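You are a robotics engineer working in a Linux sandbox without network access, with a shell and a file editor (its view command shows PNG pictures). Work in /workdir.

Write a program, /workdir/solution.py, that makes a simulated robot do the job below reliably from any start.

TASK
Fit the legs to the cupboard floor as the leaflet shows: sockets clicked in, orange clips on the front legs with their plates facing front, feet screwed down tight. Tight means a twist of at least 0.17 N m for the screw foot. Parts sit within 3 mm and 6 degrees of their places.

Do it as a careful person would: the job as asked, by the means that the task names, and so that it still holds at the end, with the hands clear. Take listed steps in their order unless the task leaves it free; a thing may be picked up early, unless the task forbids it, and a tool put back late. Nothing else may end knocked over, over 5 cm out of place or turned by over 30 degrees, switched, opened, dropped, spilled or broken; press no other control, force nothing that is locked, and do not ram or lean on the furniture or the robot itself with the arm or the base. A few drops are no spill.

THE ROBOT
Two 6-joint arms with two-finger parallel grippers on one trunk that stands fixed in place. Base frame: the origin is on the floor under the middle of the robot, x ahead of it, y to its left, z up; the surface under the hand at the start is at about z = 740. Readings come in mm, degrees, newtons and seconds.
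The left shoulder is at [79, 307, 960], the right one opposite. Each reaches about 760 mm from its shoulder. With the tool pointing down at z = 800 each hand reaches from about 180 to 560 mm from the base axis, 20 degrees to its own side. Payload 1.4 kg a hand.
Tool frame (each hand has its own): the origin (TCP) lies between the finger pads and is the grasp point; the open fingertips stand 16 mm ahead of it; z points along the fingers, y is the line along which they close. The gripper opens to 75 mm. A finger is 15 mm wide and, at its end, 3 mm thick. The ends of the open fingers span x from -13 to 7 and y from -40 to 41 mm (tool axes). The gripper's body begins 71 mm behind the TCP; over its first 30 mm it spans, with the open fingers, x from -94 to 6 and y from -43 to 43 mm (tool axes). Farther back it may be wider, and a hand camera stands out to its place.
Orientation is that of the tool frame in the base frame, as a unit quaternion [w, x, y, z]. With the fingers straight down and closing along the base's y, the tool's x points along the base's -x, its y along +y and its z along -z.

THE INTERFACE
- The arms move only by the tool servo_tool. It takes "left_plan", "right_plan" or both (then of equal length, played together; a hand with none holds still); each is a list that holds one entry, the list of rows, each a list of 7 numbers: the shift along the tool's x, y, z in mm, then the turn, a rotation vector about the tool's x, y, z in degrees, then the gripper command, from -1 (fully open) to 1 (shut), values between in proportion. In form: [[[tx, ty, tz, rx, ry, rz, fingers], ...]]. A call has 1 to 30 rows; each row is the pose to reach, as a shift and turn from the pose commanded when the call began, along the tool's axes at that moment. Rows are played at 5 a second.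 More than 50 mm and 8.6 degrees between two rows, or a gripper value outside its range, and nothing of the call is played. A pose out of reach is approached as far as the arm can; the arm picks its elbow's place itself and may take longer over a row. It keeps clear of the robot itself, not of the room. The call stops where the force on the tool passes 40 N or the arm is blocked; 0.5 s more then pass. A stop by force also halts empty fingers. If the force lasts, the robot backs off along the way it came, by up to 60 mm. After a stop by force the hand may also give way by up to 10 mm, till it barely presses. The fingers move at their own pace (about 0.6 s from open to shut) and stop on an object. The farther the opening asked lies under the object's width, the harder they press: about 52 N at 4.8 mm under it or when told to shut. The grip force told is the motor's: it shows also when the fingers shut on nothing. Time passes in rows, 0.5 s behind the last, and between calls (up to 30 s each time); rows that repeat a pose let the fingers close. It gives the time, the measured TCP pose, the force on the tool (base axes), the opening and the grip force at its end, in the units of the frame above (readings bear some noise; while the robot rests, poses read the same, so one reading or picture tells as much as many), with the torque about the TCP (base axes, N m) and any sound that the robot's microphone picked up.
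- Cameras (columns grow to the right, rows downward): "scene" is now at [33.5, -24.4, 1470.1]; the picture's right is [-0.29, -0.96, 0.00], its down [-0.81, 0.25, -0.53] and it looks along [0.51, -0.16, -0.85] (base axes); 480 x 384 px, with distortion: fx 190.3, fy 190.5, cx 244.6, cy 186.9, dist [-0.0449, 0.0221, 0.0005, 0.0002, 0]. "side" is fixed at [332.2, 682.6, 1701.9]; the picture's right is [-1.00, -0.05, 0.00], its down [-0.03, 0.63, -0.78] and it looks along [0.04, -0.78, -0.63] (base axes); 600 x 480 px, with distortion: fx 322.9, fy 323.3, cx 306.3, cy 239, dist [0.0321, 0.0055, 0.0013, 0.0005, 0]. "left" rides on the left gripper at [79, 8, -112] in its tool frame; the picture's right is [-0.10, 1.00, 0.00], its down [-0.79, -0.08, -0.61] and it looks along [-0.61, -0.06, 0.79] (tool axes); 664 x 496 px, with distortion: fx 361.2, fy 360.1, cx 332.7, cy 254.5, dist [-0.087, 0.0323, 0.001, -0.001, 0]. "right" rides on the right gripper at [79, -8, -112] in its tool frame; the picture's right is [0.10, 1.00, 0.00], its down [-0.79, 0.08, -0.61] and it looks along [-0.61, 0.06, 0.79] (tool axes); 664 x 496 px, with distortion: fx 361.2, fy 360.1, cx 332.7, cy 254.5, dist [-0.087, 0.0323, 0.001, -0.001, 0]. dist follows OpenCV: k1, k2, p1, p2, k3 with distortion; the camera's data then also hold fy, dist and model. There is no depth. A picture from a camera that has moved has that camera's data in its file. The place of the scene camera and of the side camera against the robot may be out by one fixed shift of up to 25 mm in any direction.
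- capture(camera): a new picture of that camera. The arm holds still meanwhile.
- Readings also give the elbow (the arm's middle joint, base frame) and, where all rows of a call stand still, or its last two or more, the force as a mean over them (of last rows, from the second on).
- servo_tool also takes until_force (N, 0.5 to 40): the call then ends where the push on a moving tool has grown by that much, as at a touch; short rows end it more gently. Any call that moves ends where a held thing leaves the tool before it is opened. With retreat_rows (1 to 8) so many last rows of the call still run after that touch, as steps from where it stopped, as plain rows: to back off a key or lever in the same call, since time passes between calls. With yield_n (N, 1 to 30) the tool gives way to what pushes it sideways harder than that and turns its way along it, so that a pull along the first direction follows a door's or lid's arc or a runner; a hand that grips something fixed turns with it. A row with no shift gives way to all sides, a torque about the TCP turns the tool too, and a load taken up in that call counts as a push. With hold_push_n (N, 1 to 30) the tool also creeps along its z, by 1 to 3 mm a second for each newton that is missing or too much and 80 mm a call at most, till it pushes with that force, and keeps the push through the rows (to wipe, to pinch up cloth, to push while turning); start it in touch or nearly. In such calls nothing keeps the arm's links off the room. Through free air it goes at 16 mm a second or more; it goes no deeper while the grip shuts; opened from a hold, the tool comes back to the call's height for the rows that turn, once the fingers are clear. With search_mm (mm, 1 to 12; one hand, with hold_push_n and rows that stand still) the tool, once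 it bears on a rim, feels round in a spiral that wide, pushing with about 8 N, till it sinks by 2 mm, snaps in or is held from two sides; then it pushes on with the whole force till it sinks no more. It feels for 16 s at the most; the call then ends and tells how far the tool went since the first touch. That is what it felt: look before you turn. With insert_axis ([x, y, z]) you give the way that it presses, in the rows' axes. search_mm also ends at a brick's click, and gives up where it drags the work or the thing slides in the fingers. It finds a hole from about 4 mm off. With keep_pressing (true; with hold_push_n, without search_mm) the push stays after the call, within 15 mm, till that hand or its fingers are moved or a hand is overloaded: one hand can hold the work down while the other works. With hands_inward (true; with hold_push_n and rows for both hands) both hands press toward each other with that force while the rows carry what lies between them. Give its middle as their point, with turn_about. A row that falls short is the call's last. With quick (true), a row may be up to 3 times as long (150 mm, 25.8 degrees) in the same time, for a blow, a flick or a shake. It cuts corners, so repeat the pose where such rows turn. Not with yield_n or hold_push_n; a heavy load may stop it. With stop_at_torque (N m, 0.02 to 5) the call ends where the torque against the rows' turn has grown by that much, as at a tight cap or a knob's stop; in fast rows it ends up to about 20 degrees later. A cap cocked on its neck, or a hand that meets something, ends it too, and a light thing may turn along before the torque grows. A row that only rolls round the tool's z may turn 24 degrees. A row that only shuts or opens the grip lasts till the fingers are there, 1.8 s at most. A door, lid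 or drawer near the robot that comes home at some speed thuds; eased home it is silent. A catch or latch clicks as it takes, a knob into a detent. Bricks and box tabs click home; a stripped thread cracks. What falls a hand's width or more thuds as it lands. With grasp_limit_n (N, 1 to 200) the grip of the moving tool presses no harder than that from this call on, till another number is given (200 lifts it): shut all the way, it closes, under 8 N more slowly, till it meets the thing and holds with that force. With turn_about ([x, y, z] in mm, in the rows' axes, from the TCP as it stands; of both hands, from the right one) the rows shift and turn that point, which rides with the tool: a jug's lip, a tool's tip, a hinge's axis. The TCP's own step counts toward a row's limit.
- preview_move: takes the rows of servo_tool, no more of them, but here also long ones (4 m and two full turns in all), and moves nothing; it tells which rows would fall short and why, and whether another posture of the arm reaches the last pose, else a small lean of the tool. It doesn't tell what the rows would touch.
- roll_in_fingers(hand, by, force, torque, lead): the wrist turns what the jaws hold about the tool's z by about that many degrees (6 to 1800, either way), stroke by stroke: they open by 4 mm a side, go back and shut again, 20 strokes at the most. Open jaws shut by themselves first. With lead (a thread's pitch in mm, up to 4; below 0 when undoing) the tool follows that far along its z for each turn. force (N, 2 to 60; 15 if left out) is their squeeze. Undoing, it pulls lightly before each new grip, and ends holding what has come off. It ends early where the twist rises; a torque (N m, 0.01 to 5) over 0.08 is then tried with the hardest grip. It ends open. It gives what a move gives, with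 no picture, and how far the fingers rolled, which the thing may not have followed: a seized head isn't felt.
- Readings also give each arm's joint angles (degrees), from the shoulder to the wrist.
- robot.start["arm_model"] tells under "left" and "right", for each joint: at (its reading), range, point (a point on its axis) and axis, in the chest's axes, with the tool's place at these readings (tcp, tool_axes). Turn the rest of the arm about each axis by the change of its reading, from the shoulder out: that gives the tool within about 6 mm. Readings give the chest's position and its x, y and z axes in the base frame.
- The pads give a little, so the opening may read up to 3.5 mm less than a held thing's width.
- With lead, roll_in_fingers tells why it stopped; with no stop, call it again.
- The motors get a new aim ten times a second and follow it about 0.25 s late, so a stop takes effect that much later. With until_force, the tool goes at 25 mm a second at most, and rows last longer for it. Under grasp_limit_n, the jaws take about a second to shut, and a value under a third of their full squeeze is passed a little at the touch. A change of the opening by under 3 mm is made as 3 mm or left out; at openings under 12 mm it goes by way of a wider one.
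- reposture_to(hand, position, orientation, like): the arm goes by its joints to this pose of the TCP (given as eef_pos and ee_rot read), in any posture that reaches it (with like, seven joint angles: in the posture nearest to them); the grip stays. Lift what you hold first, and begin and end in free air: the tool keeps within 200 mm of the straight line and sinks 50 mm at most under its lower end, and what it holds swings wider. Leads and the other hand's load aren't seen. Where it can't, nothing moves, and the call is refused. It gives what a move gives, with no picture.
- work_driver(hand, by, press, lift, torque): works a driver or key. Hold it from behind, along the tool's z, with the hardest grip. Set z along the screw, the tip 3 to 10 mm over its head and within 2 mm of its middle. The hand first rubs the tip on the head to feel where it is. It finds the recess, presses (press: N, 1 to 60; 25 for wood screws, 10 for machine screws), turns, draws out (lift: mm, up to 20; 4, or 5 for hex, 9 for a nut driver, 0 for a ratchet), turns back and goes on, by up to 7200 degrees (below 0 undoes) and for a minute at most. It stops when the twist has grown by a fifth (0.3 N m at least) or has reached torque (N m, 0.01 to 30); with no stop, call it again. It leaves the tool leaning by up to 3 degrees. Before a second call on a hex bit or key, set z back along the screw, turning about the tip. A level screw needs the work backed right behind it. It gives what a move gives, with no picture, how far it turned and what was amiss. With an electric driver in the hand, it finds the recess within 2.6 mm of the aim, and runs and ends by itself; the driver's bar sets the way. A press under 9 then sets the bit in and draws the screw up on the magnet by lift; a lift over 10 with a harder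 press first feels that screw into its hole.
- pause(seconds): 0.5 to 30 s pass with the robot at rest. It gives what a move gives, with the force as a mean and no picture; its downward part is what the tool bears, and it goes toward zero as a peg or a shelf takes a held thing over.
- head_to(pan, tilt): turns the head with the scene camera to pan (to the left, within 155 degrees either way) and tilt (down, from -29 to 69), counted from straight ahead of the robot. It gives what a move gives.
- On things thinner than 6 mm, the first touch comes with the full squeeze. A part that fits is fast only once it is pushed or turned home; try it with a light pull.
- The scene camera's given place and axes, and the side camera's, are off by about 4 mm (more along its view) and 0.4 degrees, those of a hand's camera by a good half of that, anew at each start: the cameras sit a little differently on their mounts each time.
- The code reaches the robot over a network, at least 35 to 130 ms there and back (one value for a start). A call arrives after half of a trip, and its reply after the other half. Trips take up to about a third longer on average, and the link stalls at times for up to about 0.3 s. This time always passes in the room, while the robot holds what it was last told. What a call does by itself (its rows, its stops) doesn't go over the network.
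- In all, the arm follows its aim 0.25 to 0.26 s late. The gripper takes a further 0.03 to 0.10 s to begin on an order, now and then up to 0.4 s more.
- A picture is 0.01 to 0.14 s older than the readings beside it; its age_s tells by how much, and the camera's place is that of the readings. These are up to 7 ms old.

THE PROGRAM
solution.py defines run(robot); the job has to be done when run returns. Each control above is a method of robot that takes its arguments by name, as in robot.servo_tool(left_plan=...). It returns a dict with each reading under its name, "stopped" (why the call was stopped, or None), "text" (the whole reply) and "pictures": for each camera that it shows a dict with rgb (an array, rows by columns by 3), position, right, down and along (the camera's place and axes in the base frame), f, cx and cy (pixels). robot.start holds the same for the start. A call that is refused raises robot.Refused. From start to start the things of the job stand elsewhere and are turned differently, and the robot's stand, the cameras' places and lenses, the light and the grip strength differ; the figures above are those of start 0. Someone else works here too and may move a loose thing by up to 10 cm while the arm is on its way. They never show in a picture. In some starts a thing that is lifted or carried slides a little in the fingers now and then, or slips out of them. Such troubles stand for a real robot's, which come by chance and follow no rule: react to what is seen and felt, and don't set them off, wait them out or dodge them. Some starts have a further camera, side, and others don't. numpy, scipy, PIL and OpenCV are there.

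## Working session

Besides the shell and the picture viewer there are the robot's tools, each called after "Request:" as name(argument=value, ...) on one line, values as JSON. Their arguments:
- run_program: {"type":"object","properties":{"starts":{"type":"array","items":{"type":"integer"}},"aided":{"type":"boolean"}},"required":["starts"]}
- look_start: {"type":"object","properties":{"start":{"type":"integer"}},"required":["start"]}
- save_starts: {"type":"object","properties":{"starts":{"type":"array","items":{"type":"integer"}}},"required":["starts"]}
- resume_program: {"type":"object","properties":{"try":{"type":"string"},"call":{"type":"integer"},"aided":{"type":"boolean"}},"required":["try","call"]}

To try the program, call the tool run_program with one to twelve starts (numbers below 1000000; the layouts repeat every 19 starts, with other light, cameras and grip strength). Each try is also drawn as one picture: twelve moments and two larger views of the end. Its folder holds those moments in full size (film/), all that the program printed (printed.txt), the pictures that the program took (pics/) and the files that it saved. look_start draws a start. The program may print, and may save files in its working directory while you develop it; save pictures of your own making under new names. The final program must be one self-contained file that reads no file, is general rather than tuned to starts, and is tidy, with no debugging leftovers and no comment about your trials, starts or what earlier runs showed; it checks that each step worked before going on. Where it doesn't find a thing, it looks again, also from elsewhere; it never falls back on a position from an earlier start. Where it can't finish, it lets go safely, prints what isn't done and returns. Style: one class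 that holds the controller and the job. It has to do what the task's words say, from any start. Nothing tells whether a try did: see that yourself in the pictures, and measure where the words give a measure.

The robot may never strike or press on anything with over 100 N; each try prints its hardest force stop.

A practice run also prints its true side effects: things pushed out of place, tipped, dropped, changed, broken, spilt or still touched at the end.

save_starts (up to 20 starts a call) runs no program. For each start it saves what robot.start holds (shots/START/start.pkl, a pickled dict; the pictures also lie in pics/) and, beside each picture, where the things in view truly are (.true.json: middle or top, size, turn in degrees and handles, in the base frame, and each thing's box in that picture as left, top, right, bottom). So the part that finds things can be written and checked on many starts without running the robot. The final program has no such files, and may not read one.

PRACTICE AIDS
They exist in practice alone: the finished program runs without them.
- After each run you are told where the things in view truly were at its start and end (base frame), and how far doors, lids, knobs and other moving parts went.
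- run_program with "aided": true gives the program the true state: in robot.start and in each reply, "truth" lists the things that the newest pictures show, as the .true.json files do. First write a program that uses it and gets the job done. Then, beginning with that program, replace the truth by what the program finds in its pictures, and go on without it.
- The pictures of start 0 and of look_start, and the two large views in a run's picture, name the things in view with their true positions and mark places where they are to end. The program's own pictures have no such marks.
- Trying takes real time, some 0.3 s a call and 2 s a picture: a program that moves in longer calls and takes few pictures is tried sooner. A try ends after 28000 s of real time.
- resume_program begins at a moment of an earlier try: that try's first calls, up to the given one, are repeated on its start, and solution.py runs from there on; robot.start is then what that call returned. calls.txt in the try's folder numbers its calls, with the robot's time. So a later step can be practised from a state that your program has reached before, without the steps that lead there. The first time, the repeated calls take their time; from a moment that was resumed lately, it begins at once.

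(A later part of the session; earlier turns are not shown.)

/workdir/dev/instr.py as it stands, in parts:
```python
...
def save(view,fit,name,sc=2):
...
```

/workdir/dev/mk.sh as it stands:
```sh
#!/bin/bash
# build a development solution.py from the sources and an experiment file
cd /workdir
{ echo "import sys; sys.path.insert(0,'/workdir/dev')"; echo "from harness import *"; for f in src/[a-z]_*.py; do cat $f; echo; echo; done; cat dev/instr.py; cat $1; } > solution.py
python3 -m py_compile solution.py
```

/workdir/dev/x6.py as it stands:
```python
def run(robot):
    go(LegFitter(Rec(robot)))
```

Request:
run_program(starts=[200,201,202,203,204,205,206,207,208,209,210,211], aided=false)

```text
start 200: the program ran to its end; ended at 1188 s after 729 calls; force stops 0; side effects: none; picture: runs/031_start200/film.png
truly, at the start (base frame, mm): cupboard floor middle [417.0, 19.0, 749.0], turned -91.0 degrees; cabinet leg middle [270.0, -199.0, 786.0], turned -103.0 degrees; cabinet leg middle [337.0, -175.0, 786.0], turned 31.0 degrees; cabinet leg middle [585.0, -106.0, 786.0], turned -74.0 degrees; cabinet leg middle [574.0, -187.0, 786.0], turned -55.0 degrees; plinth clip middle [397.0, -264.0, 748.0], turned -56.0 degrees; plinth clip middle [505.0, -197.0, 748.0], turned -158.0 degrees; leg socket middle [293.0, 237.0, 757.0], turned -97.0 degrees; screw foot middle [318.0, 337.0, 756.0], turned 130.0 degrees; leg socket middle [411.0, 247.0, 757.0], turned -103.0 degrees; screw foot middle [422.0, 344.0, 756.0], turned -107.0 degrees; leg socket middle [493.0, 241.0, 757.0], turned -112.0 degrees; screw foot middle [535.0, 388.0, 756.0], turned -18.0 degrees; leg socket middle [663.0, 189.0, 757.0], turned -105.0 degrees; screw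 foot middle [670.0, 330.0, 756.0], turned -120.0 degrees; star knob middle [386.0, 540.0, 832.0], turned -90.0 degrees
truly, at the end (base frame, mm): cupboard floor middle [418.0, 19.0, 749.0], turned -90.0 degrees; cabinet leg middle [503.0, 123.0, 809.0], turned -92.0 degrees; cabinet leg middle [341.0, -85.0, 809.0], turned -1.0 degrees; cabinet leg middle [501.0, -87.0, 809.0], turned -91.0 degrees; cabinet leg middle [343.0, 124.0, 809.0], turned 0.0 degrees; leg socket middle [501.0, -87.0, 766.0], turned 180.0 degrees; screw foot middle [343.0, 124.0, 848.0], turned 68.0 degrees; screw foot middle [503.0, 123.0, 848.0], turned -138.0 degrees; screw foot middle [341.0, -85.0, 848.0], turned -77.0 degrees; leg socket middle [503.0, 123.0, 765.0], turned -90.0 degrees; screw foot middle [501.0, -87.0, 848.0], turned -163.0 degrees; star knob middle [386.0, 540.0, 832.0], turned -90.0 degrees; bridge bar middle [411.0, 540.0, 816.0], turned -90.0 degrees
Trying again: a socket is not where it was.
All legs are fitted.

start 201: the program ran to its end; ended at 1224 s after 806 calls; force stops 0; side effects: none; picture: runs/031_start201/film.png
truly, at the start (base frame, mm): cupboard floor middle [453.0, 27.0, 749.0], turned 7.0 degrees; cabinet leg middle [274.0, -181.0, 786.0], turned -76.0 degrees; cabinet leg middle [379.0, -175.0, 786.0], turned -86.0 degrees; cabinet leg middle [481.0, -167.0, 786.0], turned -78.0 degrees; cabinet leg middle [588.0, -170.0, 786.0], turned -84.0 degrees; plinth clip middle [388.0, -246.0, 748.0], turned -96.0 degrees; plinth clip middle [548.0, -242.0, 748.0], turned -106.0 degrees; leg socket middle [277.0, 225.0, 757.0], turned -94.0 degrees; screw foot middle [328.0, 310.0, 756.0], turned -150.0 degrees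; leg socket middle [410.0, 246.0, 757.0], turned -91.0 degrees; screw foot middle [605.0, 396.0, 756.0], turned -19.0 degrees; leg socket middle [497.0, 265.0, 757.0], turned -83.0 degrees; screw foot middle [526.0, 377.0, 756.0], turned -78.0 degrees; leg socket middle [574.0, 249.0, 757.0], turned -88.0 degrees; screw foot middle [672.0, 277.0, 756.0], turned -58.0 degrees; star knob middle [386.0, 540.0, 832.0], turned -90.0 degrees
truly, at the end (base frame, mm): cupboard floor middle [453.0, 27.0, 749.0], turned 7.0 degrees; cabinet leg middle [546.0, 124.0, 809.0], turned 6.0 degrees; cabinet leg middle [338.0, 97.0, 809.0], turned -84.0 degrees; cabinet leg middle [359.0, -62.0, 809.0], turned -84.0 degrees; cabinet leg middle [567.0, -35.0, 809.0], turned -84.0 degrees; plinth clip middle [359.0, -70.0, 807.0], turned 8.0 degrees; plinth clip middle [568.0, -42.0, 807.0], turned 6.0 degrees; leg socket middle [567.0, -35.0, 765.0], turned -173.0 degrees; screw foot middle [338.0, 97.0, 848.0], turned 169.0 degrees; leg socket middle [338.0, 97.0, 765.0], turned -83.0 degrees; screw foot middle [546.0, 124.0, 848.0], turned -46.0 degrees; leg socket middle [359.0, -62.0, 765.0], turned -173.0 degrees; screw foot middle [359.0, -62.0, 848.0], turned -137.0 degrees; leg socket middle [546.0, 124.0, 765.0], turned -83.0 degrees; screw foot middle [567.0, -35.0, 848.0], turned -95.0 degrees; star knob middle [386.0, 540.0, 832.0], turned -90.0 degrees
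Trying again: a socket is not where it was.
Trying again: the clip can't be brought over its corner.
All legs are fitted.

start 202: the program ran to its end; ended at 1160 s after 762 calls; force stops 0; side effects: none; picture: runs/031_start202/film.png
truly, at the start (base frame, mm): cupboard floor middle [445.0, -69.0, 749.0], turned -90.0 degrees; cabinet leg middle [237.0, -252.0, 786.0], turned -89.0 degrees; cabinet leg middle [378.0, -274.0, 786.0], turned -94.0 degrees; cabinet leg middle [440.0, -266.0, 786.0], turned -91.0 degrees; cabinet leg middle [530.0, -264.0, 786.0], turned -69.0 degrees; plinth clip middle [277.0, -327.0, 748.0], turned -31.0 degrees; plinth clip middle [532.0, -347.0, 748.0], turned -142.0 degrees; leg socket middle [263.0, 11.0, 757.0], turned -110.0 degrees; screw foot middle [321.0, 235.0, 756.0], turned 143.0 degrees; leg socket middle [246.0, 95.0, 757.0], turned -91.0 degrees; screw foot middle [422.0, 270.0, 756.0], turned -13.0 degrees; leg socket middle [422.0, 177.0, 757.0], turned 172.0 degrees; screw foot middle [641.0, 234.0, 756.0], turned -27.0 degrees; leg socket middle [534.0, 135.0, 757.0], turned -95.0 degrees; screw foot middle [552.0, 208.0, 756.0], turned 99.0 degrees; star knob middle [336.0, 440.0, 832.0], turned -90.0 degrees
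truly, at the end (base frame, mm): cupboard floor middle [445.0, -69.0, 749.0], turned -90.0 degrees; cabinet leg middle [370.0, -174.0, 809.0], turned -1.0 degrees; cabinet leg middle [530.0, -174.0, 809.0], turned -91.0 degrees; cabinet leg middle [529.0, 36.0, 809.0], turned -1.0 degrees; plinth clip middle [363.0, -175.0, 807.0], turned -87.0 degrees; plinth clip middle [362.0, 36.0, 807.0], turned -90.0 degrees; leg socket middle [530.0, -174.0, 765.0], turned -180.0 degrees; screw foot middle [530.0, -174.0, 848.0], turned 90.0 degrees; leg socket middle [370.0, -174.0, 765.0], turned 0.0 degrees; screw foot middle [369.0, 36.0, 848.0], turned -39.0 degrees; leg socket middle [369.0, 36.0, 765.0], turned -180.0 degrees; screw foot middle [370.0, -174.0, 848.0], turned -79.0 degrees; leg socket middle [529.0, 36.0, 765.0], turned -90.0 degrees; screw foot middle [529.0, 36.0, 848.0], turned 82.0 degrees; star knob middle [336.0, 440.0, 832.0], turned -90.0 degrees; bridge bar middle [361.0, 440.0, 816.0], turned -90.0 degrees
Trying again: a socket is not where it was.
Trying again: the clip does not sit right.
All legs are fitted.

start 203: the program ran to its end; ended at 1108 s after 775 calls; force stops 0; side effects: none; picture: runs/031_start203/film.png
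truly, at the start (base frame, mm): cupboard floor middle [429.0, -76.0, 749.0], turned -92.0 degrees; cabinet leg middle [230.0, -224.0, 786.0], turned -139.0 degrees; cabinet leg middle [235.0, -157.0, 786.0], turned -72.0 degrees; cabinet leg middle [356.0, -287.0, 786.0], turned -94.0 degrees; cabinet leg middle [527.0, -314.0, 786.0], turned -83.0 degrees; plinth clip middle [270.0, -315.0, 748.0], turned -56.0 degrees; plinth clip middle [422.0, -294.0, 748.0], turned -127.0 degrees; leg socket middle [244.0, 159.0, 757.0], turned -42.0 degrees; screw foot middle [252.0, 251.0, 756.0], turned -167.0 degrees; leg socket middle [350.0, 171.0, 757.0], turned -100.0 degrees; screw foot middle [362.0, 263.0, 756.0], turned -168.0 degrees; leg socket middle [443.0, 153.0, 757.0], turned -84.0 degrees; screw foot middle [550.0, 260.0, 756.0], turned -58.0 degrees; leg socket middle [528.0, 154.0, 757.0], turned -62.0 degrees; screw foot middle [442.0, 262.0, 756.0], turned 62.0 degrees; star knob middle [336.0, 440.0, 832.0], turned -90.0 degrees
truly, at the end (base frame, mm): cupboard floor middle [429.0, -76.0, 749.0], turned -92.0 degrees; cabinet leg middle [350.0, -179.0, 809.0], turned -93.0 degrees; cabinet leg middle [357.0, 31.0, 809.0], turned -92.0 degrees; cabinet leg middle [510.0, -184.0, 809.0], turned -94.0 degrees; cabinet leg middle [517.0, 26.0, 809.0], turned -93.0 degrees; plinth clip middle [342.0, -178.0, 807.0], turned -96.0 degrees; plinth clip middle [350.0, 32.0, 807.0], turned -92.0 degrees; leg socket middle [350.0, -179.0, 765.0], turned 88.0 degrees; screw foot middle [357.0, 31.0, 848.0], turned 58.0 degrees; leg socket middle [510.0, -184.0, 765.0], turned 178.0 degrees; screw foot middle [510.0, -184.0, 848.0], turned 155.0 degrees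; leg socket middle [357.0, 31.0, 765.0], turned -92.0 degrees; screw foot middle [350.0, -179.0, 848.0], turned -106.0 degrees; leg socket middle [517.0, 26.0, 765.0], turned -92.0 degrees; screw foot middle [517.0, 26.0, 848.0], turned 40.0 degrees; star knob middle [336.0, 440.0, 832.0], turned -90.0 degrees
All legs are fitted.

start 204: the program ran to its end; ended at 1139 s after 769 calls; force stops 0; side effects: none; picture: runs/031_start204/film.png
truly, at the start (base frame, mm): cupboard floor middle [367.0, -9.0, 749.0], turned -84.0 degrees; cabinet leg middle [181.0, -178.0, 786.0], turned -83.0 degrees; cabinet leg middle [241.0, -216.0, 786.0], turned -69.0 degrees; cabinet leg middle [315.0, -214.0, 786.0], turned -75.0 degrees; cabinet leg middle [482.0, -262.0, 786.0], turned -92.0 degrees; plinth clip middle [223.0, -317.0, 748.0], turned -73.0 degrees; plinth clip middle [406.0, -241.0, 748.0], turned -148.0 degrees; leg socket middle [215.0, 198.0, 757.0], turned -96.0 degrees; screw foot middle [209.0, 304.0, 756.0], turned -163.0 degrees; leg socket middle [296.0, 211.0, 757.0], turned -98.0 degrees; screw foot middle [295.0, 302.0, 756.0], turned -78.0 degrees; leg socket middle [389.0, 242.0, 757.0], turned -94.0 degrees; screw foot middle [394.0, 318.0, 756.0], turned 96.0 degrees; leg socket middle [491.0, 207.0, 757.0], turned -74.0 degrees; screw foot middle [609.0, 253.0, 756.0], turned 85.0 degrees; cupboard legs leaflet middle [675.0, -84.0, 873.0], turned -97.0 degrees
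truly, at the end (base frame, mm): cupboard floor middle [368.0, -9.0, 749.0], turned -84.0 degrees; cabinet leg middle [281.0, 87.0, 809.0], turned 95.0 degrees; cabinet leg middle [304.0, -121.0, 809.0], turned 5.0 degrees; cabinet leg middle [463.0, -104.0, 809.0], turned -85.0 degrees; cabinet leg middle [440.0, 105.0, 809.0], turned -85.0 degrees; plinth clip middle [297.0, -122.0, 807.0], turned -84.0 degrees; plinth clip middle [273.0, 87.0, 807.0], turned -84.0 degrees; leg socket middle [281.0, 87.0, 765.0], turned -174.0 degrees; screw foot middle [281.0, 87.0, 848.0], turned -99.0 degrees; leg socket middle [463.0, -104.0, 765.0], turned -174.0 degrees; screw foot middle [304.0, -121.0, 848.0], turned -55.0 degrees; leg socket middle [304.0, -121.0, 765.0], turned -174.0 degrees; screw foot middle [440.0, 105.0, 848.0], turned 70.0 degrees; leg socket middle [440.0, 105.0, 765.0], turned -84.0 degrees; screw foot middle [463.0, -104.0, 848.0], turned 48.0 degrees; star knob middle [286.0, 490.0, 832.0], turned -90.0 degrees
All legs are fitted.

start 205: the program ran to its end; ended at 1176 s after 797 calls; force stops 0; side effects: none; picture: runs/031_start205/film.png
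truly, at the start (base frame, mm): cupboard floor middle [420.0, -8.0, 749.0], turned -89.0 degrees; cabinet leg middle [293.0, -226.0, 786.0], turned -106.0 degrees; cabinet leg middle [356.0, -213.0, 786.0], turned -117.0 degrees; cabinet leg middle [448.0, -223.0, 786.0], turned -72.0 degrees; cabinet leg middle [508.0, -196.0, 786.0], turned -94.0 degrees; plinth clip middle [346.0, -317.0, 748.0], turned -63.0 degrees; plinth clip middle [515.0, -291.0, 748.0], turned -119.0 degrees; leg socket middle [257.0, 215.0, 757.0], turned -69.0 degrees; screw foot middle [265.0, 321.0, 756.0], turned -16.0 degrees; leg socket middle [349.0, 208.0, 757.0], turned -97.0 degrees; screw foot middle [348.0, 294.0, 756.0], turned 147.0 degrees; leg socket middle [440.0, 223.0, 757.0], turned 114.0 degrees; screw foot middle [498.0, 309.0, 756.0], turned -77.0 degrees; leg socket middle [607.0, 189.0, 757.0], turned -47.0 degrees; screw foot middle [635.0, 307.0, 756.0], turned 165.0 degrees; star knob middle [336.0, 490.0, 832.0], turned -90.0 degrees
truly, at the end (base frame, mm): cupboard floor middle [411.0, 31.0, 749.0], turned -97.0 degrees; cabinet leg middle [509.0, 124.0, 809.0], turned -98.0 degrees; cabinet leg middle [350.0, 145.0, 809.0], turned -9.0 degrees; cabinet leg middle [482.0, -84.0, 809.0], turned -99.0 degrees; plinth clip middle [315.0, -63.0, 807.0], turned -96.0 degrees; plinth clip middle [342.0, 145.0, 807.0], turned -97.0 degrees; leg socket middle [350.0, 145.0, 765.0], turned -7.0 degrees; screw foot middle [323.0, -64.0, 848.0], turned -161.0 degrees; leg socket middle [482.0, -84.0, 766.0], turned 173.0 degrees; screw foot middle [350.0, 145.0, 848.0], turned 116.0 degrees; leg socket middle [509.0, 124.0, 765.0], turned 83.0 degrees; screw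 foot middle [509.0, 124.0, 848.0], turned -97.0 degrees; leg socket middle [323.0, -64.0, 765.0], turned -97.0 degrees; screw foot middle [482.0, -84.0, 848.0], turned 116.0 degrees; star knob middle [336.0, 490.0, 832.0], turned -90.0 degrees; bridge bar middle [361.0, 490.0, 816.0], turned -90.0 degrees
All legs are fitted.

start 206: the program ran to its end; ended at 1137 s after 787 calls; force stops 0; side effects: none; picture: runs/031_start206/film.png
truly, at the start (base frame, mm): cupboard floor middle [480.0, 24.0, 749.0], turned -93.0 degrees; cabinet leg middle [346.0, -190.0, 786.0], turned -81.0 degrees; cabinet leg middle [456.0, -179.0, 786.0], turned -87.0 degrees; cabinet leg middle [540.0, -172.0, 786.0], turned -75.0 degrees; cabinet leg middle [605.0, -210.0, 786.0], turned -100.0 degrees; plinth clip middle [435.0, -263.0, 748.0], turned -55.0 degrees; plinth clip middle [541.0, -241.0, 748.0], turned -111.0 degrees; leg socket middle [354.0, 229.0, 757.0], turned -96.0 degrees; screw foot middle [334.0, 321.0, 756.0], turned -86.0 degrees; leg socket middle [457.0, 245.0, 757.0], turned 171.0 degrees; screw foot middle [365.0, 387.0, 756.0], turned 31.0 degrees; leg socket middle [539.0, 227.0, 757.0], turned -94.0 degrees; screw foot middle [532.0, 363.0, 756.0], turned 13.0 degrees; leg socket middle [658.0, 257.0, 757.0], turned -50.0 degrees; screw foot middle [637.0, 354.0, 756.0], turned -131.0 degrees; star knob middle [436.0, 540.0, 832.0], turned -90.0 degrees
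truly, at the end (base frame, mm): cupboard floor middle [487.0, 19.0, 749.0], turned -93.0 degrees; cabinet leg middle [576.0, 120.0, 809.0], turned -4.0 degrees; cabinet leg middle [406.0, -82.0, 809.0], turned -94.0 degrees; cabinet leg middle [416.0, 128.0, 809.0], turned -4.0 degrees; cabinet leg middle [566.0, -90.0, 809.0], turned -93.0 degrees; plinth clip middle [398.0, -82.0, 807.0], turned -93.0 degrees; plinth clip middle [408.0, 128.0, 807.0], turned -93.0 degrees; leg socket middle [416.0, 128.0, 765.0], turned -93.0 degrees; screw foot middle [416.0, 128.0, 848.0], turned -120.0 degrees; leg socket middle [406.0, -82.0, 765.0], turned 87.0 degrees; screw foot middle [406.0, -82.0, 848.0], turned -95.0 degrees; leg socket middle [576.0, 120.0, 765.0], turned -93.0 degrees; screw foot middle [576.0, 120.0, 848.0], turned -27.0 degrees; leg socket middle [566.0, -90.0, 765.0], turned -93.0 degrees; screw foot middle [566.0, -90.0, 848.0], turned 179.0 degrees; star knob middle [436.0, 540.0, 832.0], turned -90.0 degrees
All legs are fitted.

start 207: the program ran to its end; ended at 1048 s after 705 calls; force stops 0; side effects: none; picture: runs/031_start207/film.png
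truly, at the start (base frame, mm): cupboard floor middle [319.0, -8.0, 749.0], turned -85.0 degrees; cabinet leg middle [233.0, -224.0, 786.0], turned -92.0 degrees; cabinet leg middle [297.0, -211.0, 786.0], turned -76.0 degrees; cabinet leg middle [406.0, -207.0, 786.0], turned -77.0 degrees; cabinet leg middle [502.0, -150.0, 786.0], turned -69.0 degrees; plinth clip middle [274.0, -319.0, 748.0], turned -67.0 degrees; plinth clip middle [388.0, -302.0, 748.0], turned -147.0 degrees; leg socket middle [215.0, 198.0, 757.0], turned -96.0 degrees; screw foot middle [244.0, 289.0, 756.0], turned 130.0 degrees; leg socket middle [313.0, 203.0, 757.0], turned -89.0 degrees; screw foot middle [379.0, 306.0, 756.0], turned 178.0 degrees; leg socket middle [386.0, 202.0, 757.0], turned -89.0 degrees; screw foot middle [584.0, 209.0, 756.0], turned -117.0 degrees; leg socket middle [468.0, 213.0, 757.0], turned -22.0 degrees; screw foot middle [593.0, 350.0, 756.0], turned -127.0 degrees; star knob middle [286.0, 490.0, 832.0], turned -90.0 degrees
truly, at the end (base frame, mm): cupboard floor middle [319.0, -8.0, 749.0], turned -85.0 degrees; cabinet leg middle [235.0, 90.0, 809.0], turned -87.0 degrees; cabinet leg middle [412.0, -106.0, 809.0], turned -87.0 degrees; cabinet leg middle [395.0, 103.0, 809.0], turned -87.0 degrees; plinth clip middle [245.0, -120.0, 807.0], turned -85.0 degrees; plinth clip middle [227.0, 89.0, 807.0], turned -85.0 degrees; leg socket middle [235.0, 90.0, 765.0], turned -85.0 degrees; screw foot middle [235.0, 90.0, 848.0], turned 141.0 degrees; leg socket middle [395.0, 103.0, 765.0], turned -85.0 degrees; screw foot middle [395.0, 103.0, 848.0], turned 149.0 degrees; leg socket middle [252.0, -119.0, 765.0], turned -175.0 degrees; screw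 foot middle [252.0, -119.0, 848.0], turned -177.0 degrees; leg socket middle [412.0, -106.0, 765.0], turned -85.0 degrees; screw foot middle [412.0, -106.0, 848.0], turned -179.0 degrees; star knob middle [286.0, 490.0, 832.0], turned -90.0 degrees; bridge bar middle [311.0, 490.0, 816.0], turned -90.0 degrees
All legs are fitted.

start 208: the program ran to its end; ended at 1372 s after 1031 calls; force stops 0; side effects: none; picture: runs/031_start208/film.png
truly, at the start (base frame, mm): cupboard floor middle [487.0, -20.0, 749.0], turned -88.0 degrees; cabinet leg middle [359.0, -214.0, 786.0], turned -85.0 degrees; cabinet leg middle [460.0, -218.0, 786.0], turned -91.0 degrees; cabinet leg middle [541.0, -221.0, 786.0], turned -78.0 degrees; cabinet leg middle [603.0, -216.0, 786.0], turned -50.0 degrees; plinth clip middle [348.0, -292.0, 748.0], turned -40.0 degrees; plinth clip middle [601.0, -296.0, 748.0], turned -123.0 degrees; leg socket middle [340.0, 224.0, 757.0], turned -108.0 degrees; screw foot middle [359.0, 312.0, 756.0], turned 20.0 degrees; leg socket middle [430.0, 199.0, 757.0], turned -91.0 degrees; screw foot middle [448.0, 272.0, 756.0], turned -93.0 degrees; leg socket middle [506.0, 197.0, 757.0], turned -90.0 degrees; screw foot middle [509.0, 345.0, 756.0], turned -97.0 degrees; leg socket middle [601.0, 184.0, 757.0], turned -177.0 degrees; screw foot middle [598.0, 289.0, 756.0], turned -67.0 degrees; star knob middle [436.0, 490.0, 832.0], turned -90.0 degrees
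truly, at the end (base frame, mm): cupboard floor middle [486.0, -17.0, 749.0], turned -89.0 degrees; cabinet leg middle [569.0, 89.0, 809.0], turned -90.0 degrees; cabinet leg middle [412.0, -123.0, 809.0], turned -91.0 degrees; cabinet leg middle [572.0, -121.0, 809.0], turned -90.0 degrees; cabinet leg middle [409.0, 87.0, 809.0], turned -1.0 degrees; plinth clip middle [404.0, -123.0, 807.0], turned -91.0 degrees; plinth clip middle [401.0, 87.0, 807.0], turned -90.0 degrees; leg socket middle [572.0, -121.0, 766.0], turned -179.0 degrees; screw foot middle [412.0, -123.0, 848.0], turned -37.0 degrees; leg socket middle [409.0, 87.0, 765.0], turned -89.0 degrees; screw foot middle [409.0, 87.0, 848.0], turned -119.0 degrees; leg socket middle [412.0, -123.0, 765.0], turned -89.0 degrees; screw foot middle [572.0, -121.0, 848.0], turned -104.0 degrees; leg socket middle [569.0, 89.0, 766.0], turned -179.0 degrees; screw foot middle [569.0, 89.0, 848.0], turned -92.0 degrees; star knob middle [436.0, 490.0, 832.0], turned -90.0 degrees
Trying again: a socket is not where it was.
Trying again: the foot would not go in.
All legs are fitted.

start 209: the program ran to its end; ended at 1238 s after 784 calls; force stops 0; side effects: none; picture: runs/031_start209/film.png
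truly, at the start (base frame, mm): cupboard floor middle [453.0, -126.0, 749.0], turned -9.0 degrees; cabinet leg middle [296.0, -362.0, 786.0], turned -77.0 degrees; cabinet leg middle [411.0, -320.0, 786.0], turned -78.0 degrees; cabinet leg middle [485.0, -320.0, 786.0], turned -76.0 degrees; cabinet leg middle [559.0, -349.0, 786.0], turned -68.0 degrees; plinth clip middle [364.0, -406.0, 748.0], turned -86.0 degrees; plinth clip middle [442.0, -418.0, 748.0], turned -133.0 degrees; leg socket middle [326.0, 128.0, 757.0], turned -90.0 degrees; screw foot middle [544.0, 157.0, 756.0], turned 21.0 degrees; leg socket middle [401.0, 74.0, 757.0], turned -102.0 degrees; screw foot middle [437.0, 151.0, 756.0], turned 75.0 degrees; leg socket middle [486.0, 73.0, 757.0], turned -76.0 degrees; screw foot middle [692.0, 97.0, 756.0], turned 54.0 degrees; leg socket middle [579.0, 76.0, 757.0], turned -97.0 degrees; screw foot middle [517.0, 265.0, 756.0], turned 35.0 degrees; star knob middle [386.0, 390.0, 832.0], turned -90.0 degrees
truly, at the end (base frame, mm): cupboard floor middle [454.0, -125.0, 749.0], turned -9.0 degrees; cabinet leg middle [338.0, -183.0, 809.0], turned -11.0 degrees; cabinet leg middle [364.0, -25.0, 809.0], turned -10.0 degrees; cabinet leg middle [545.0, -217.0, 809.0], turned -100.0 degrees; cabinet leg middle [571.0, -58.0, 809.0], turned -9.0 degrees; plinth clip middle [544.0, -225.0, 807.0], turned -8.0 degrees; plinth clip middle [337.0, -190.0, 807.0], turned -11.0 degrees; leg socket middle [545.0, -217.0, 765.0], turned -99.0 degrees; screw foot middle [338.0, -183.0, 848.0], turned -25.0 degrees; leg socket middle [571.0, -59.0, 766.0], turned -99.0 degrees; screw foot middle [545.0, -217.0, 848.0], turned 43.0 degrees; leg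 socket middle [364.0, -25.0, 765.0], turned -99.0 degrees; screw foot middle [571.0, -58.0, 848.0], turned 30.0 degrees; leg socket middle [338.0, -183.0, 765.0], turned -99.0 degrees; screw foot middle [364.0, -25.0, 848.0], turned -2.0 degrees; star knob middle [386.0, 390.0, 832.0], turned -90.0 degrees
All legs are fitted.

start 210: the program ran to its end; ended at 1110 s after 728 calls; force stops 0; side effects: none; picture: runs/031_start210/film.png
truly, at the start (base frame, mm): cupboard floor middle [356.0, 87.0, 749.0], turned -13.0 degrees; cabinet leg middle [193.0, -142.0, 786.0], turned -55.0 degrees; cabinet leg middle [278.0, -112.0, 786.0], turned -102.0 degrees; cabinet leg middle [362.0, -107.0, 786.0], turned -84.0 degrees; cabinet leg middle [486.0, -165.0, 786.0], turned -70.0 degrees; plinth clip middle [278.0, -182.0, 748.0], turned -81.0 degrees; plinth clip middle [399.0, -176.0, 748.0], turned -146.0 degrees; leg socket middle [224.0, 316.0, 757.0], turned -90.0 degrees; screw foot middle [229.0, 395.0, 756.0], turned -164.0 degrees; leg socket middle [308.0, 291.0, 757.0], turned -97.0 degrees; screw foot middle [442.0, 402.0, 756.0], turned -98.0 degrees; leg socket middle [397.0, 289.0, 757.0], turned -90.0 degrees; screw foot middle [339.0, 394.0, 756.0], turned 139.0 degrees; leg socket middle [528.0, 309.0, 757.0], turned -89.0 degrees; screw foot middle [584.0, 397.0, 756.0], turned 105.0 degrees; star knob middle [286.0, 590.0, 832.0], turned -90.0 degrees
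truly, at the end (base frame, mm): cupboard floor middle [357.0, 88.0, 749.0], turned -13.0 degrees; cabinet leg middle [237.0, 37.0, 809.0], turned -104.0 degrees; cabinet leg middle [478.0, 147.0, 809.0], turned -14.0 degrees; cabinet leg middle [442.0, -9.0, 809.0], turned -104.0 degrees; cabinet leg middle [273.0, 193.0, 809.0], turned -14.0 degrees; plinth clip middle [441.0, -17.0, 807.0], turned -13.0 degrees; leg socket middle [238.0, 37.0, 765.0], turned -103.0 degrees; screw foot middle [273.0, 193.0, 848.0], turned -103.0 degrees; leg socket middle [273.0, 193.0, 765.0], turned 167.0 degrees; screw foot middle [478.0, 147.0, 848.0], turned -135.0 degrees; leg socket middle [442.0, -9.0, 765.0], turned -103.0 degrees; screw foot middle [237.0, 37.0, 848.0], turned 61.0 degrees; leg socket middle [477.0, 147.0, 765.0], turned -103.0 degrees; screw foot middle [442.0, -9.0, 848.0], turned 50.0 degrees; star knob middle [286.0, 590.0, 832.0], turned -90.0 degrees; bridge bar middle [311.0, 590.0, 816.0], turned -90.0 degrees
All legs are fitted.

start 211: the program ran to its end; ended at 1330 s after 862 calls; force stops 0; side effects: none; picture: runs/031_start211/film.png
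truly, at the start (base frame, mm): cupboard floor middle [327.0, -108.0, 749.0], turned -86.0 degrees; cabinet leg middle [204.0, -326.0, 786.0], turned -94.0 degrees; cabinet leg middle [337.0, -324.0, 786.0], turned -78.0 degrees; cabinet leg middle [405.0, -312.0, 786.0], turned 31.0 degrees; cabinet leg middle [514.0, -268.0, 786.0], turned -52.0 degrees; plinth clip middle [241.0, -412.0, 748.0], turned -72.0 degrees; plinth clip middle [419.0, -399.0, 748.0], turned -140.0 degrees; leg socket middle [214.0, 133.0, 757.0], turned -88.0 degrees; screw foot middle [210.0, 216.0, 756.0], turned 87.0 degrees; leg socket middle [309.0, 101.0, 757.0], turned -106.0 degrees; screw foot middle [333.0, 216.0, 756.0], turned -79.0 degrees; leg socket middle [384.0, 125.0, 757.0], turned -91.0 degrees; screw foot middle [606.0, 156.0, 756.0], turned 102.0 degrees; leg socket middle [494.0, 135.0, 757.0], turned -56.0 degrees; screw foot middle [436.0, 277.0, 756.0], turned 55.0 degrees; star knob middle [286.0, 390.0, 832.0], turned -90.0 degrees
truly, at the end (base frame, mm): cupboard floor middle [328.0, -108.0, 749.0], turned -86.0 degrees; cabinet leg middle [259.0, -218.0, 809.0], turned 93.0 degrees; cabinet leg middle [419.0, -207.0, 809.0], turned -87.0 degrees; cabinet leg middle [245.0, -8.0, 809.0], turned 93.0 degrees; cabinet leg middle [405.0, 3.0, 809.0], turned 2.0 degrees; plinth clip middle [251.0, -218.0, 807.0], turned -89.0 degrees; plinth clip middle [238.0, -9.0, 807.0], turned -86.0 degrees; leg socket middle [245.0, -8.0, 765.0], turned -86.0 degrees; screw foot middle [245.0, -8.0, 848.0], turned 149.0 degrees; leg socket middle [419.0, -207.0, 765.0], turned -176.0 degrees; screw foot middle [419.0, -207.0, 848.0], turned -125.0 degrees; leg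 socket middle [405.0, 3.0, 765.0], turned -86.0 degrees; screw foot middle [259.0, -218.0, 848.0], turned 51.0 degrees; leg socket middle [259.0, -218.0, 765.0], turned -86.0 degrees; screw foot middle [405.0, 3.0, 848.0], turned 10.0 degrees; star knob middle [286.0, 390.0, 832.0], turned -90.0 degrees
Trying again: a leg slipped out of the fingers.
All legs are fitted.
```

View /workdir/runs/031_start205/film.png

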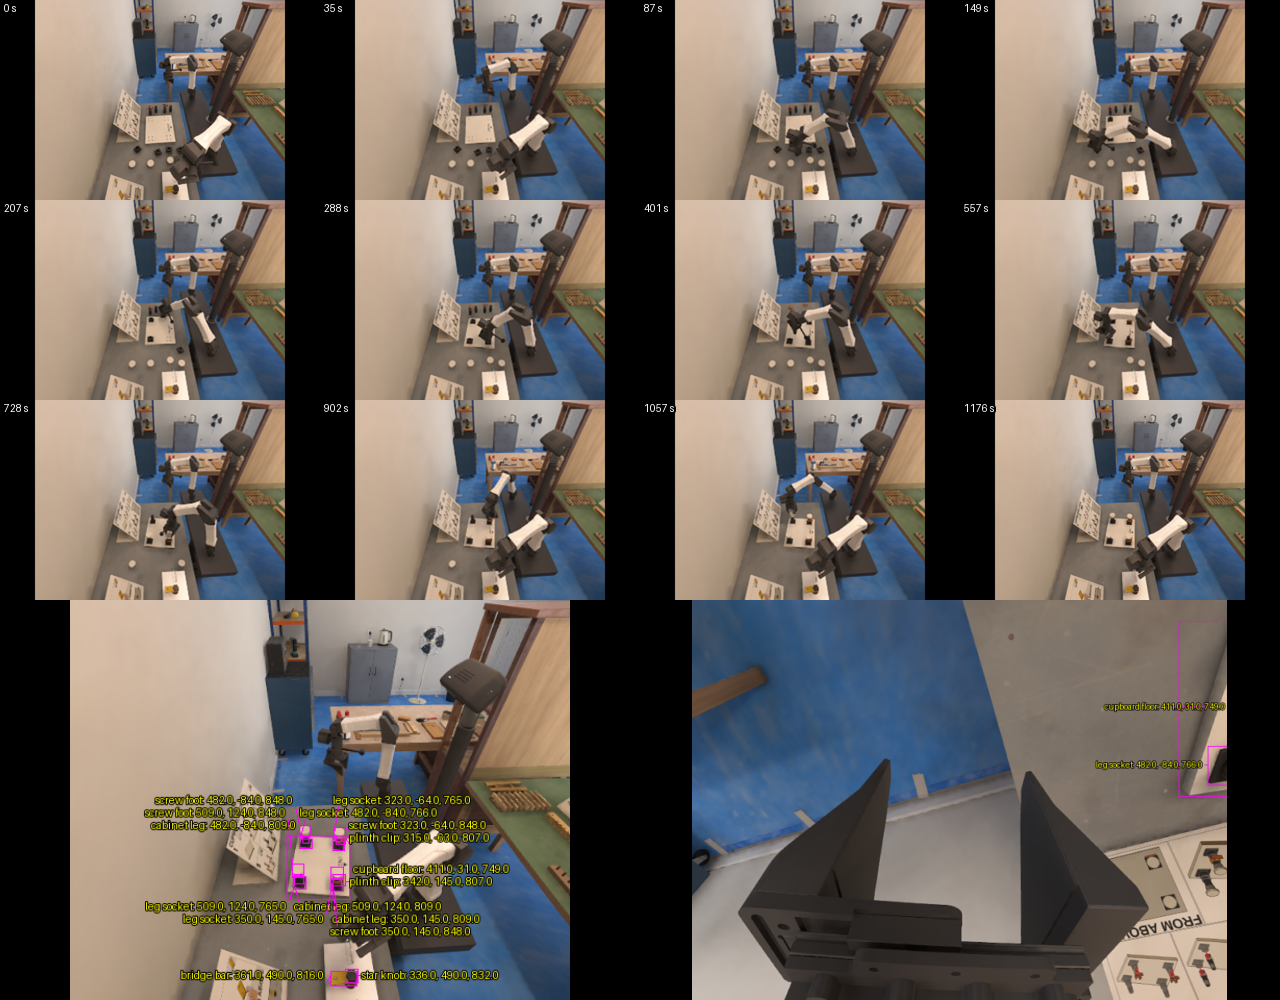

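```bash
cd /workdir && ls runs/031_start205 runs/031_start205/film; head -5 runs/031_start205/calls.txt; ls runs/031_start205/pics | head -6; ls runs/031_start205/pics | wc -l
```

```text
runs/031_start205:
calls.txt
film
film.png
pics
printed.txt
solution.py

runs/031_start205/film:
00_0s.png
01_35s.png
02_87s.png
03_149s.png
04_207s.png
05_288s.png
06_401s.png
07_557s.png
08_728s.png
09_902s.png
10_1057s.png
11_1176s.png
1 1.4 s servo_tool
2 2.8 s servo_tool
3 5.9 s servo_tool
4 6.0 s capture
5 9.2 s servo_tool
000_left.json
000_left.png
000_right.json
000_right.png
000_scene.json
000_scene.png
310
```

```bash
cd /workdir && python3 - <<'EOF'
from PIL import Image, ImageDraw
import glob
fs=sorted(glob.glob('runs/031_start205/film/*.png')); print(Image.open(fs[0]).size)
W=Image.new('RGB',(6*220,2*240))
for i,f in enumerate(fs):
    im=Image.open(f).convert('RGB'); s=im.size[0]/600
    c=im.crop((int(240*s),int(235*s),int(370*s),int(377*s))).resize((220,240),Image.BICUBIC); ImageDraw.Draw(c).text((3,3),f.split('_')[-1],fill=(255,0,0)); W.paste(c,((i%6)*220,(i//6)*240))
W.save('tmp/a.png')
EOF
```

```text
(640, 400)
```

View /workdir/tmp/a.png

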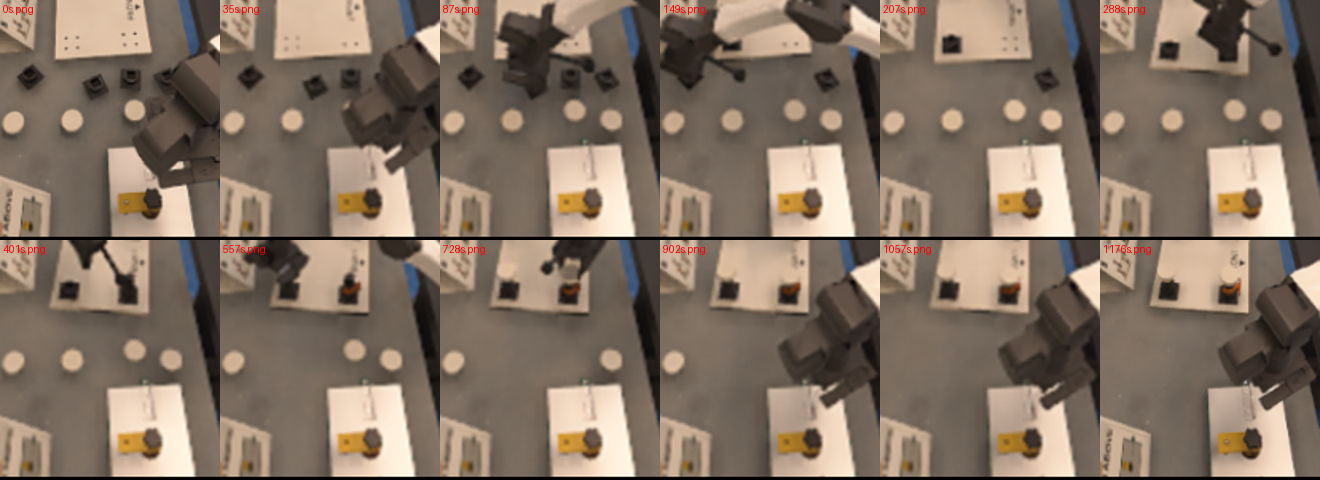

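```bash
cd /workdir && awk '$2>195 && $2<292' runs/031_start205/calls.txt | awk '{printf "%s:%s%s ", $1,$2,($4=="capture"?"C":"")} END{print ""}'; python3 - <<'EOF'
import glob,json,os
from PIL import Image, ImageDraw
calls=[l.split() for l in open('/workdir/runs/031_start205/calls.txt')]
caps=[(int(c[0]),float(c[1])) for c in calls if c[3]=='capture']
fs=sorted((p for p in glob.glob('/workdir/runs/031_start205/pics/*.png') if int(os.path.basename(p).split('_')[0])>0),key=lambda p:int(os.path.basename(p).split('_')[0]))
print(len(caps),len(fs))
sel=[(c,f) for c,f in zip(caps,fs) if 195<c[1]<292]
W=Image.new('RGB',(5*266,((len(sel)+4)//5)*198))
for i,(c,f) in enumerate(sel):
    im=Image.open(f).convert('RGB').rotate(180).resize((266,198)); ImageDraw.Draw(im).text((3,3),str(c),fill=(255,0,0)); W.paste(im,((i%5)*266,(i//5)*198))
W.save('/workdir/tmp/a.png')
EOF
```

```text
138:195.7 139:196.8 140:198.3 141:199.3 142:200.0 143:200.8 144:201.6 145:202.3 146:205.3 147:207.3 148:208.2 149:209.7 150:210.7 151:211.6 152:212.4 153:213.1 154:213.9 155:217.1 156:219.2 157:220.3 158:221.5 159:221.6C 160:224.8 161:224.8C 162:227.5 163:228.8 164:228.9C 165:229.9 166:229.9C 167:231.0 168:231.8 169:232.5 170:233.3 171:234.0 172:234.8 173:237.1 174:237.9 175:238.8 176:239.6 177:240.3 178:241.1 179:241.9 180:242.7 181:244.1 182:244.8 183:245.7 184:246.4 185:248.0 186:248.8 187:249.6 188:249.6C 189:250.4 190:251.2 191:252.0 192:252.7 193:254.6 194:256.8 195:257.7 196:258.9 197:258.9C 198:263.3 199:263.4C 200:266.1 201:268.5 202:268.5C 203:271.0 204:273.6 205:274.3 206:276.2 207:277.7 208:277.7C 209:278.9 210:281.9 211:283.1 212:283.1C 213:284.2 214:284.9 215:285.0C 216:286.0 217:286.7 218:287.5 219:288.2 220:289.0 221:291.3 
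151 151
```

View /workdir/tmp/a.png

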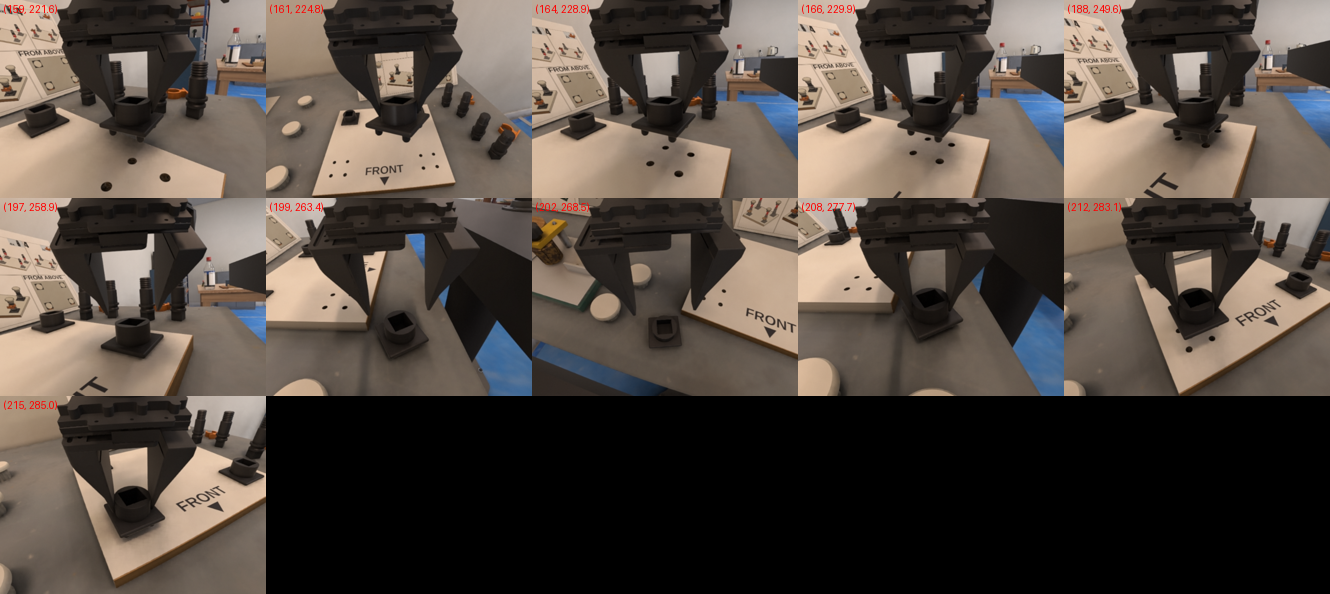

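```bash
cd /workdir && awk '$2>160 && $2<197' runs/031_start205/calls.txt | awk '{printf "%s:%s%s ", $1,$2,($4=="capture"?"C":"")} END{print ""}'; cat > tmp/t80.py <<'EOF'
import glob,json,os,sys
from PIL import Image, ImageDraw
d=f'/workdir/runs/{int(sys.argv[1]):03d}_start{sys.argv[2]}'; t0,t1=float(sys.argv[3]),float(sys.argv[4]); w=int(sys.argv[5]) if len(sys.argv)>5 else 266; h=w*496//664; k=1330//w
calls=[l.split() for l in open(d+'/calls.txt')]
caps=[(int(c[0]),float(c[1])) for c in calls if c[3]=='capture']
fs=sorted((p for p in glob.glob(d+'/pics/*.png') if int(os.path.basename(p).split('_')[0])>0),key=lambda p:int(os.path.basename(p).split('_')[0]))
sel=[(c,f) for c,f in zip(caps,fs) if t0<c[1]<t1]
W=Image.new('RGB',(k*w,((len(sel)+k-1)//k)*h))
for i,(c,f) in enumerate(sel):
    im=Image.open(f).convert('RGB').rotate(180).resize((w,h)); ImageDraw.Draw(im).text((3,3),str(c),fill=(255,0,0)); W.paste(im,((i%k)*w,(i//k)*h))
W.save('/workdir/tmp/a.png')
EOF
python3 tmp/t80.py 31 205 170 223 440; dev/mk.sh dev/x6.py
```

```text
108:160.3 109:161.1 110:163.6 111:164.3 112:165.4 113:166.1 114:167.0 115:167.7 116:168.5 117:170.9 118:172.9 119:173.8 120:174.7 121:175.4 122:176.2 123:177.2 124:179.7 125:181.8 126:182.7 127:183.5 128:184.2 129:185.0 130:185.8 131:185.9C 132:186.9 133:187.7 134:188.4 135:189.2 136:190.0 137:193.3 138:195.7 139:196.8 
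```

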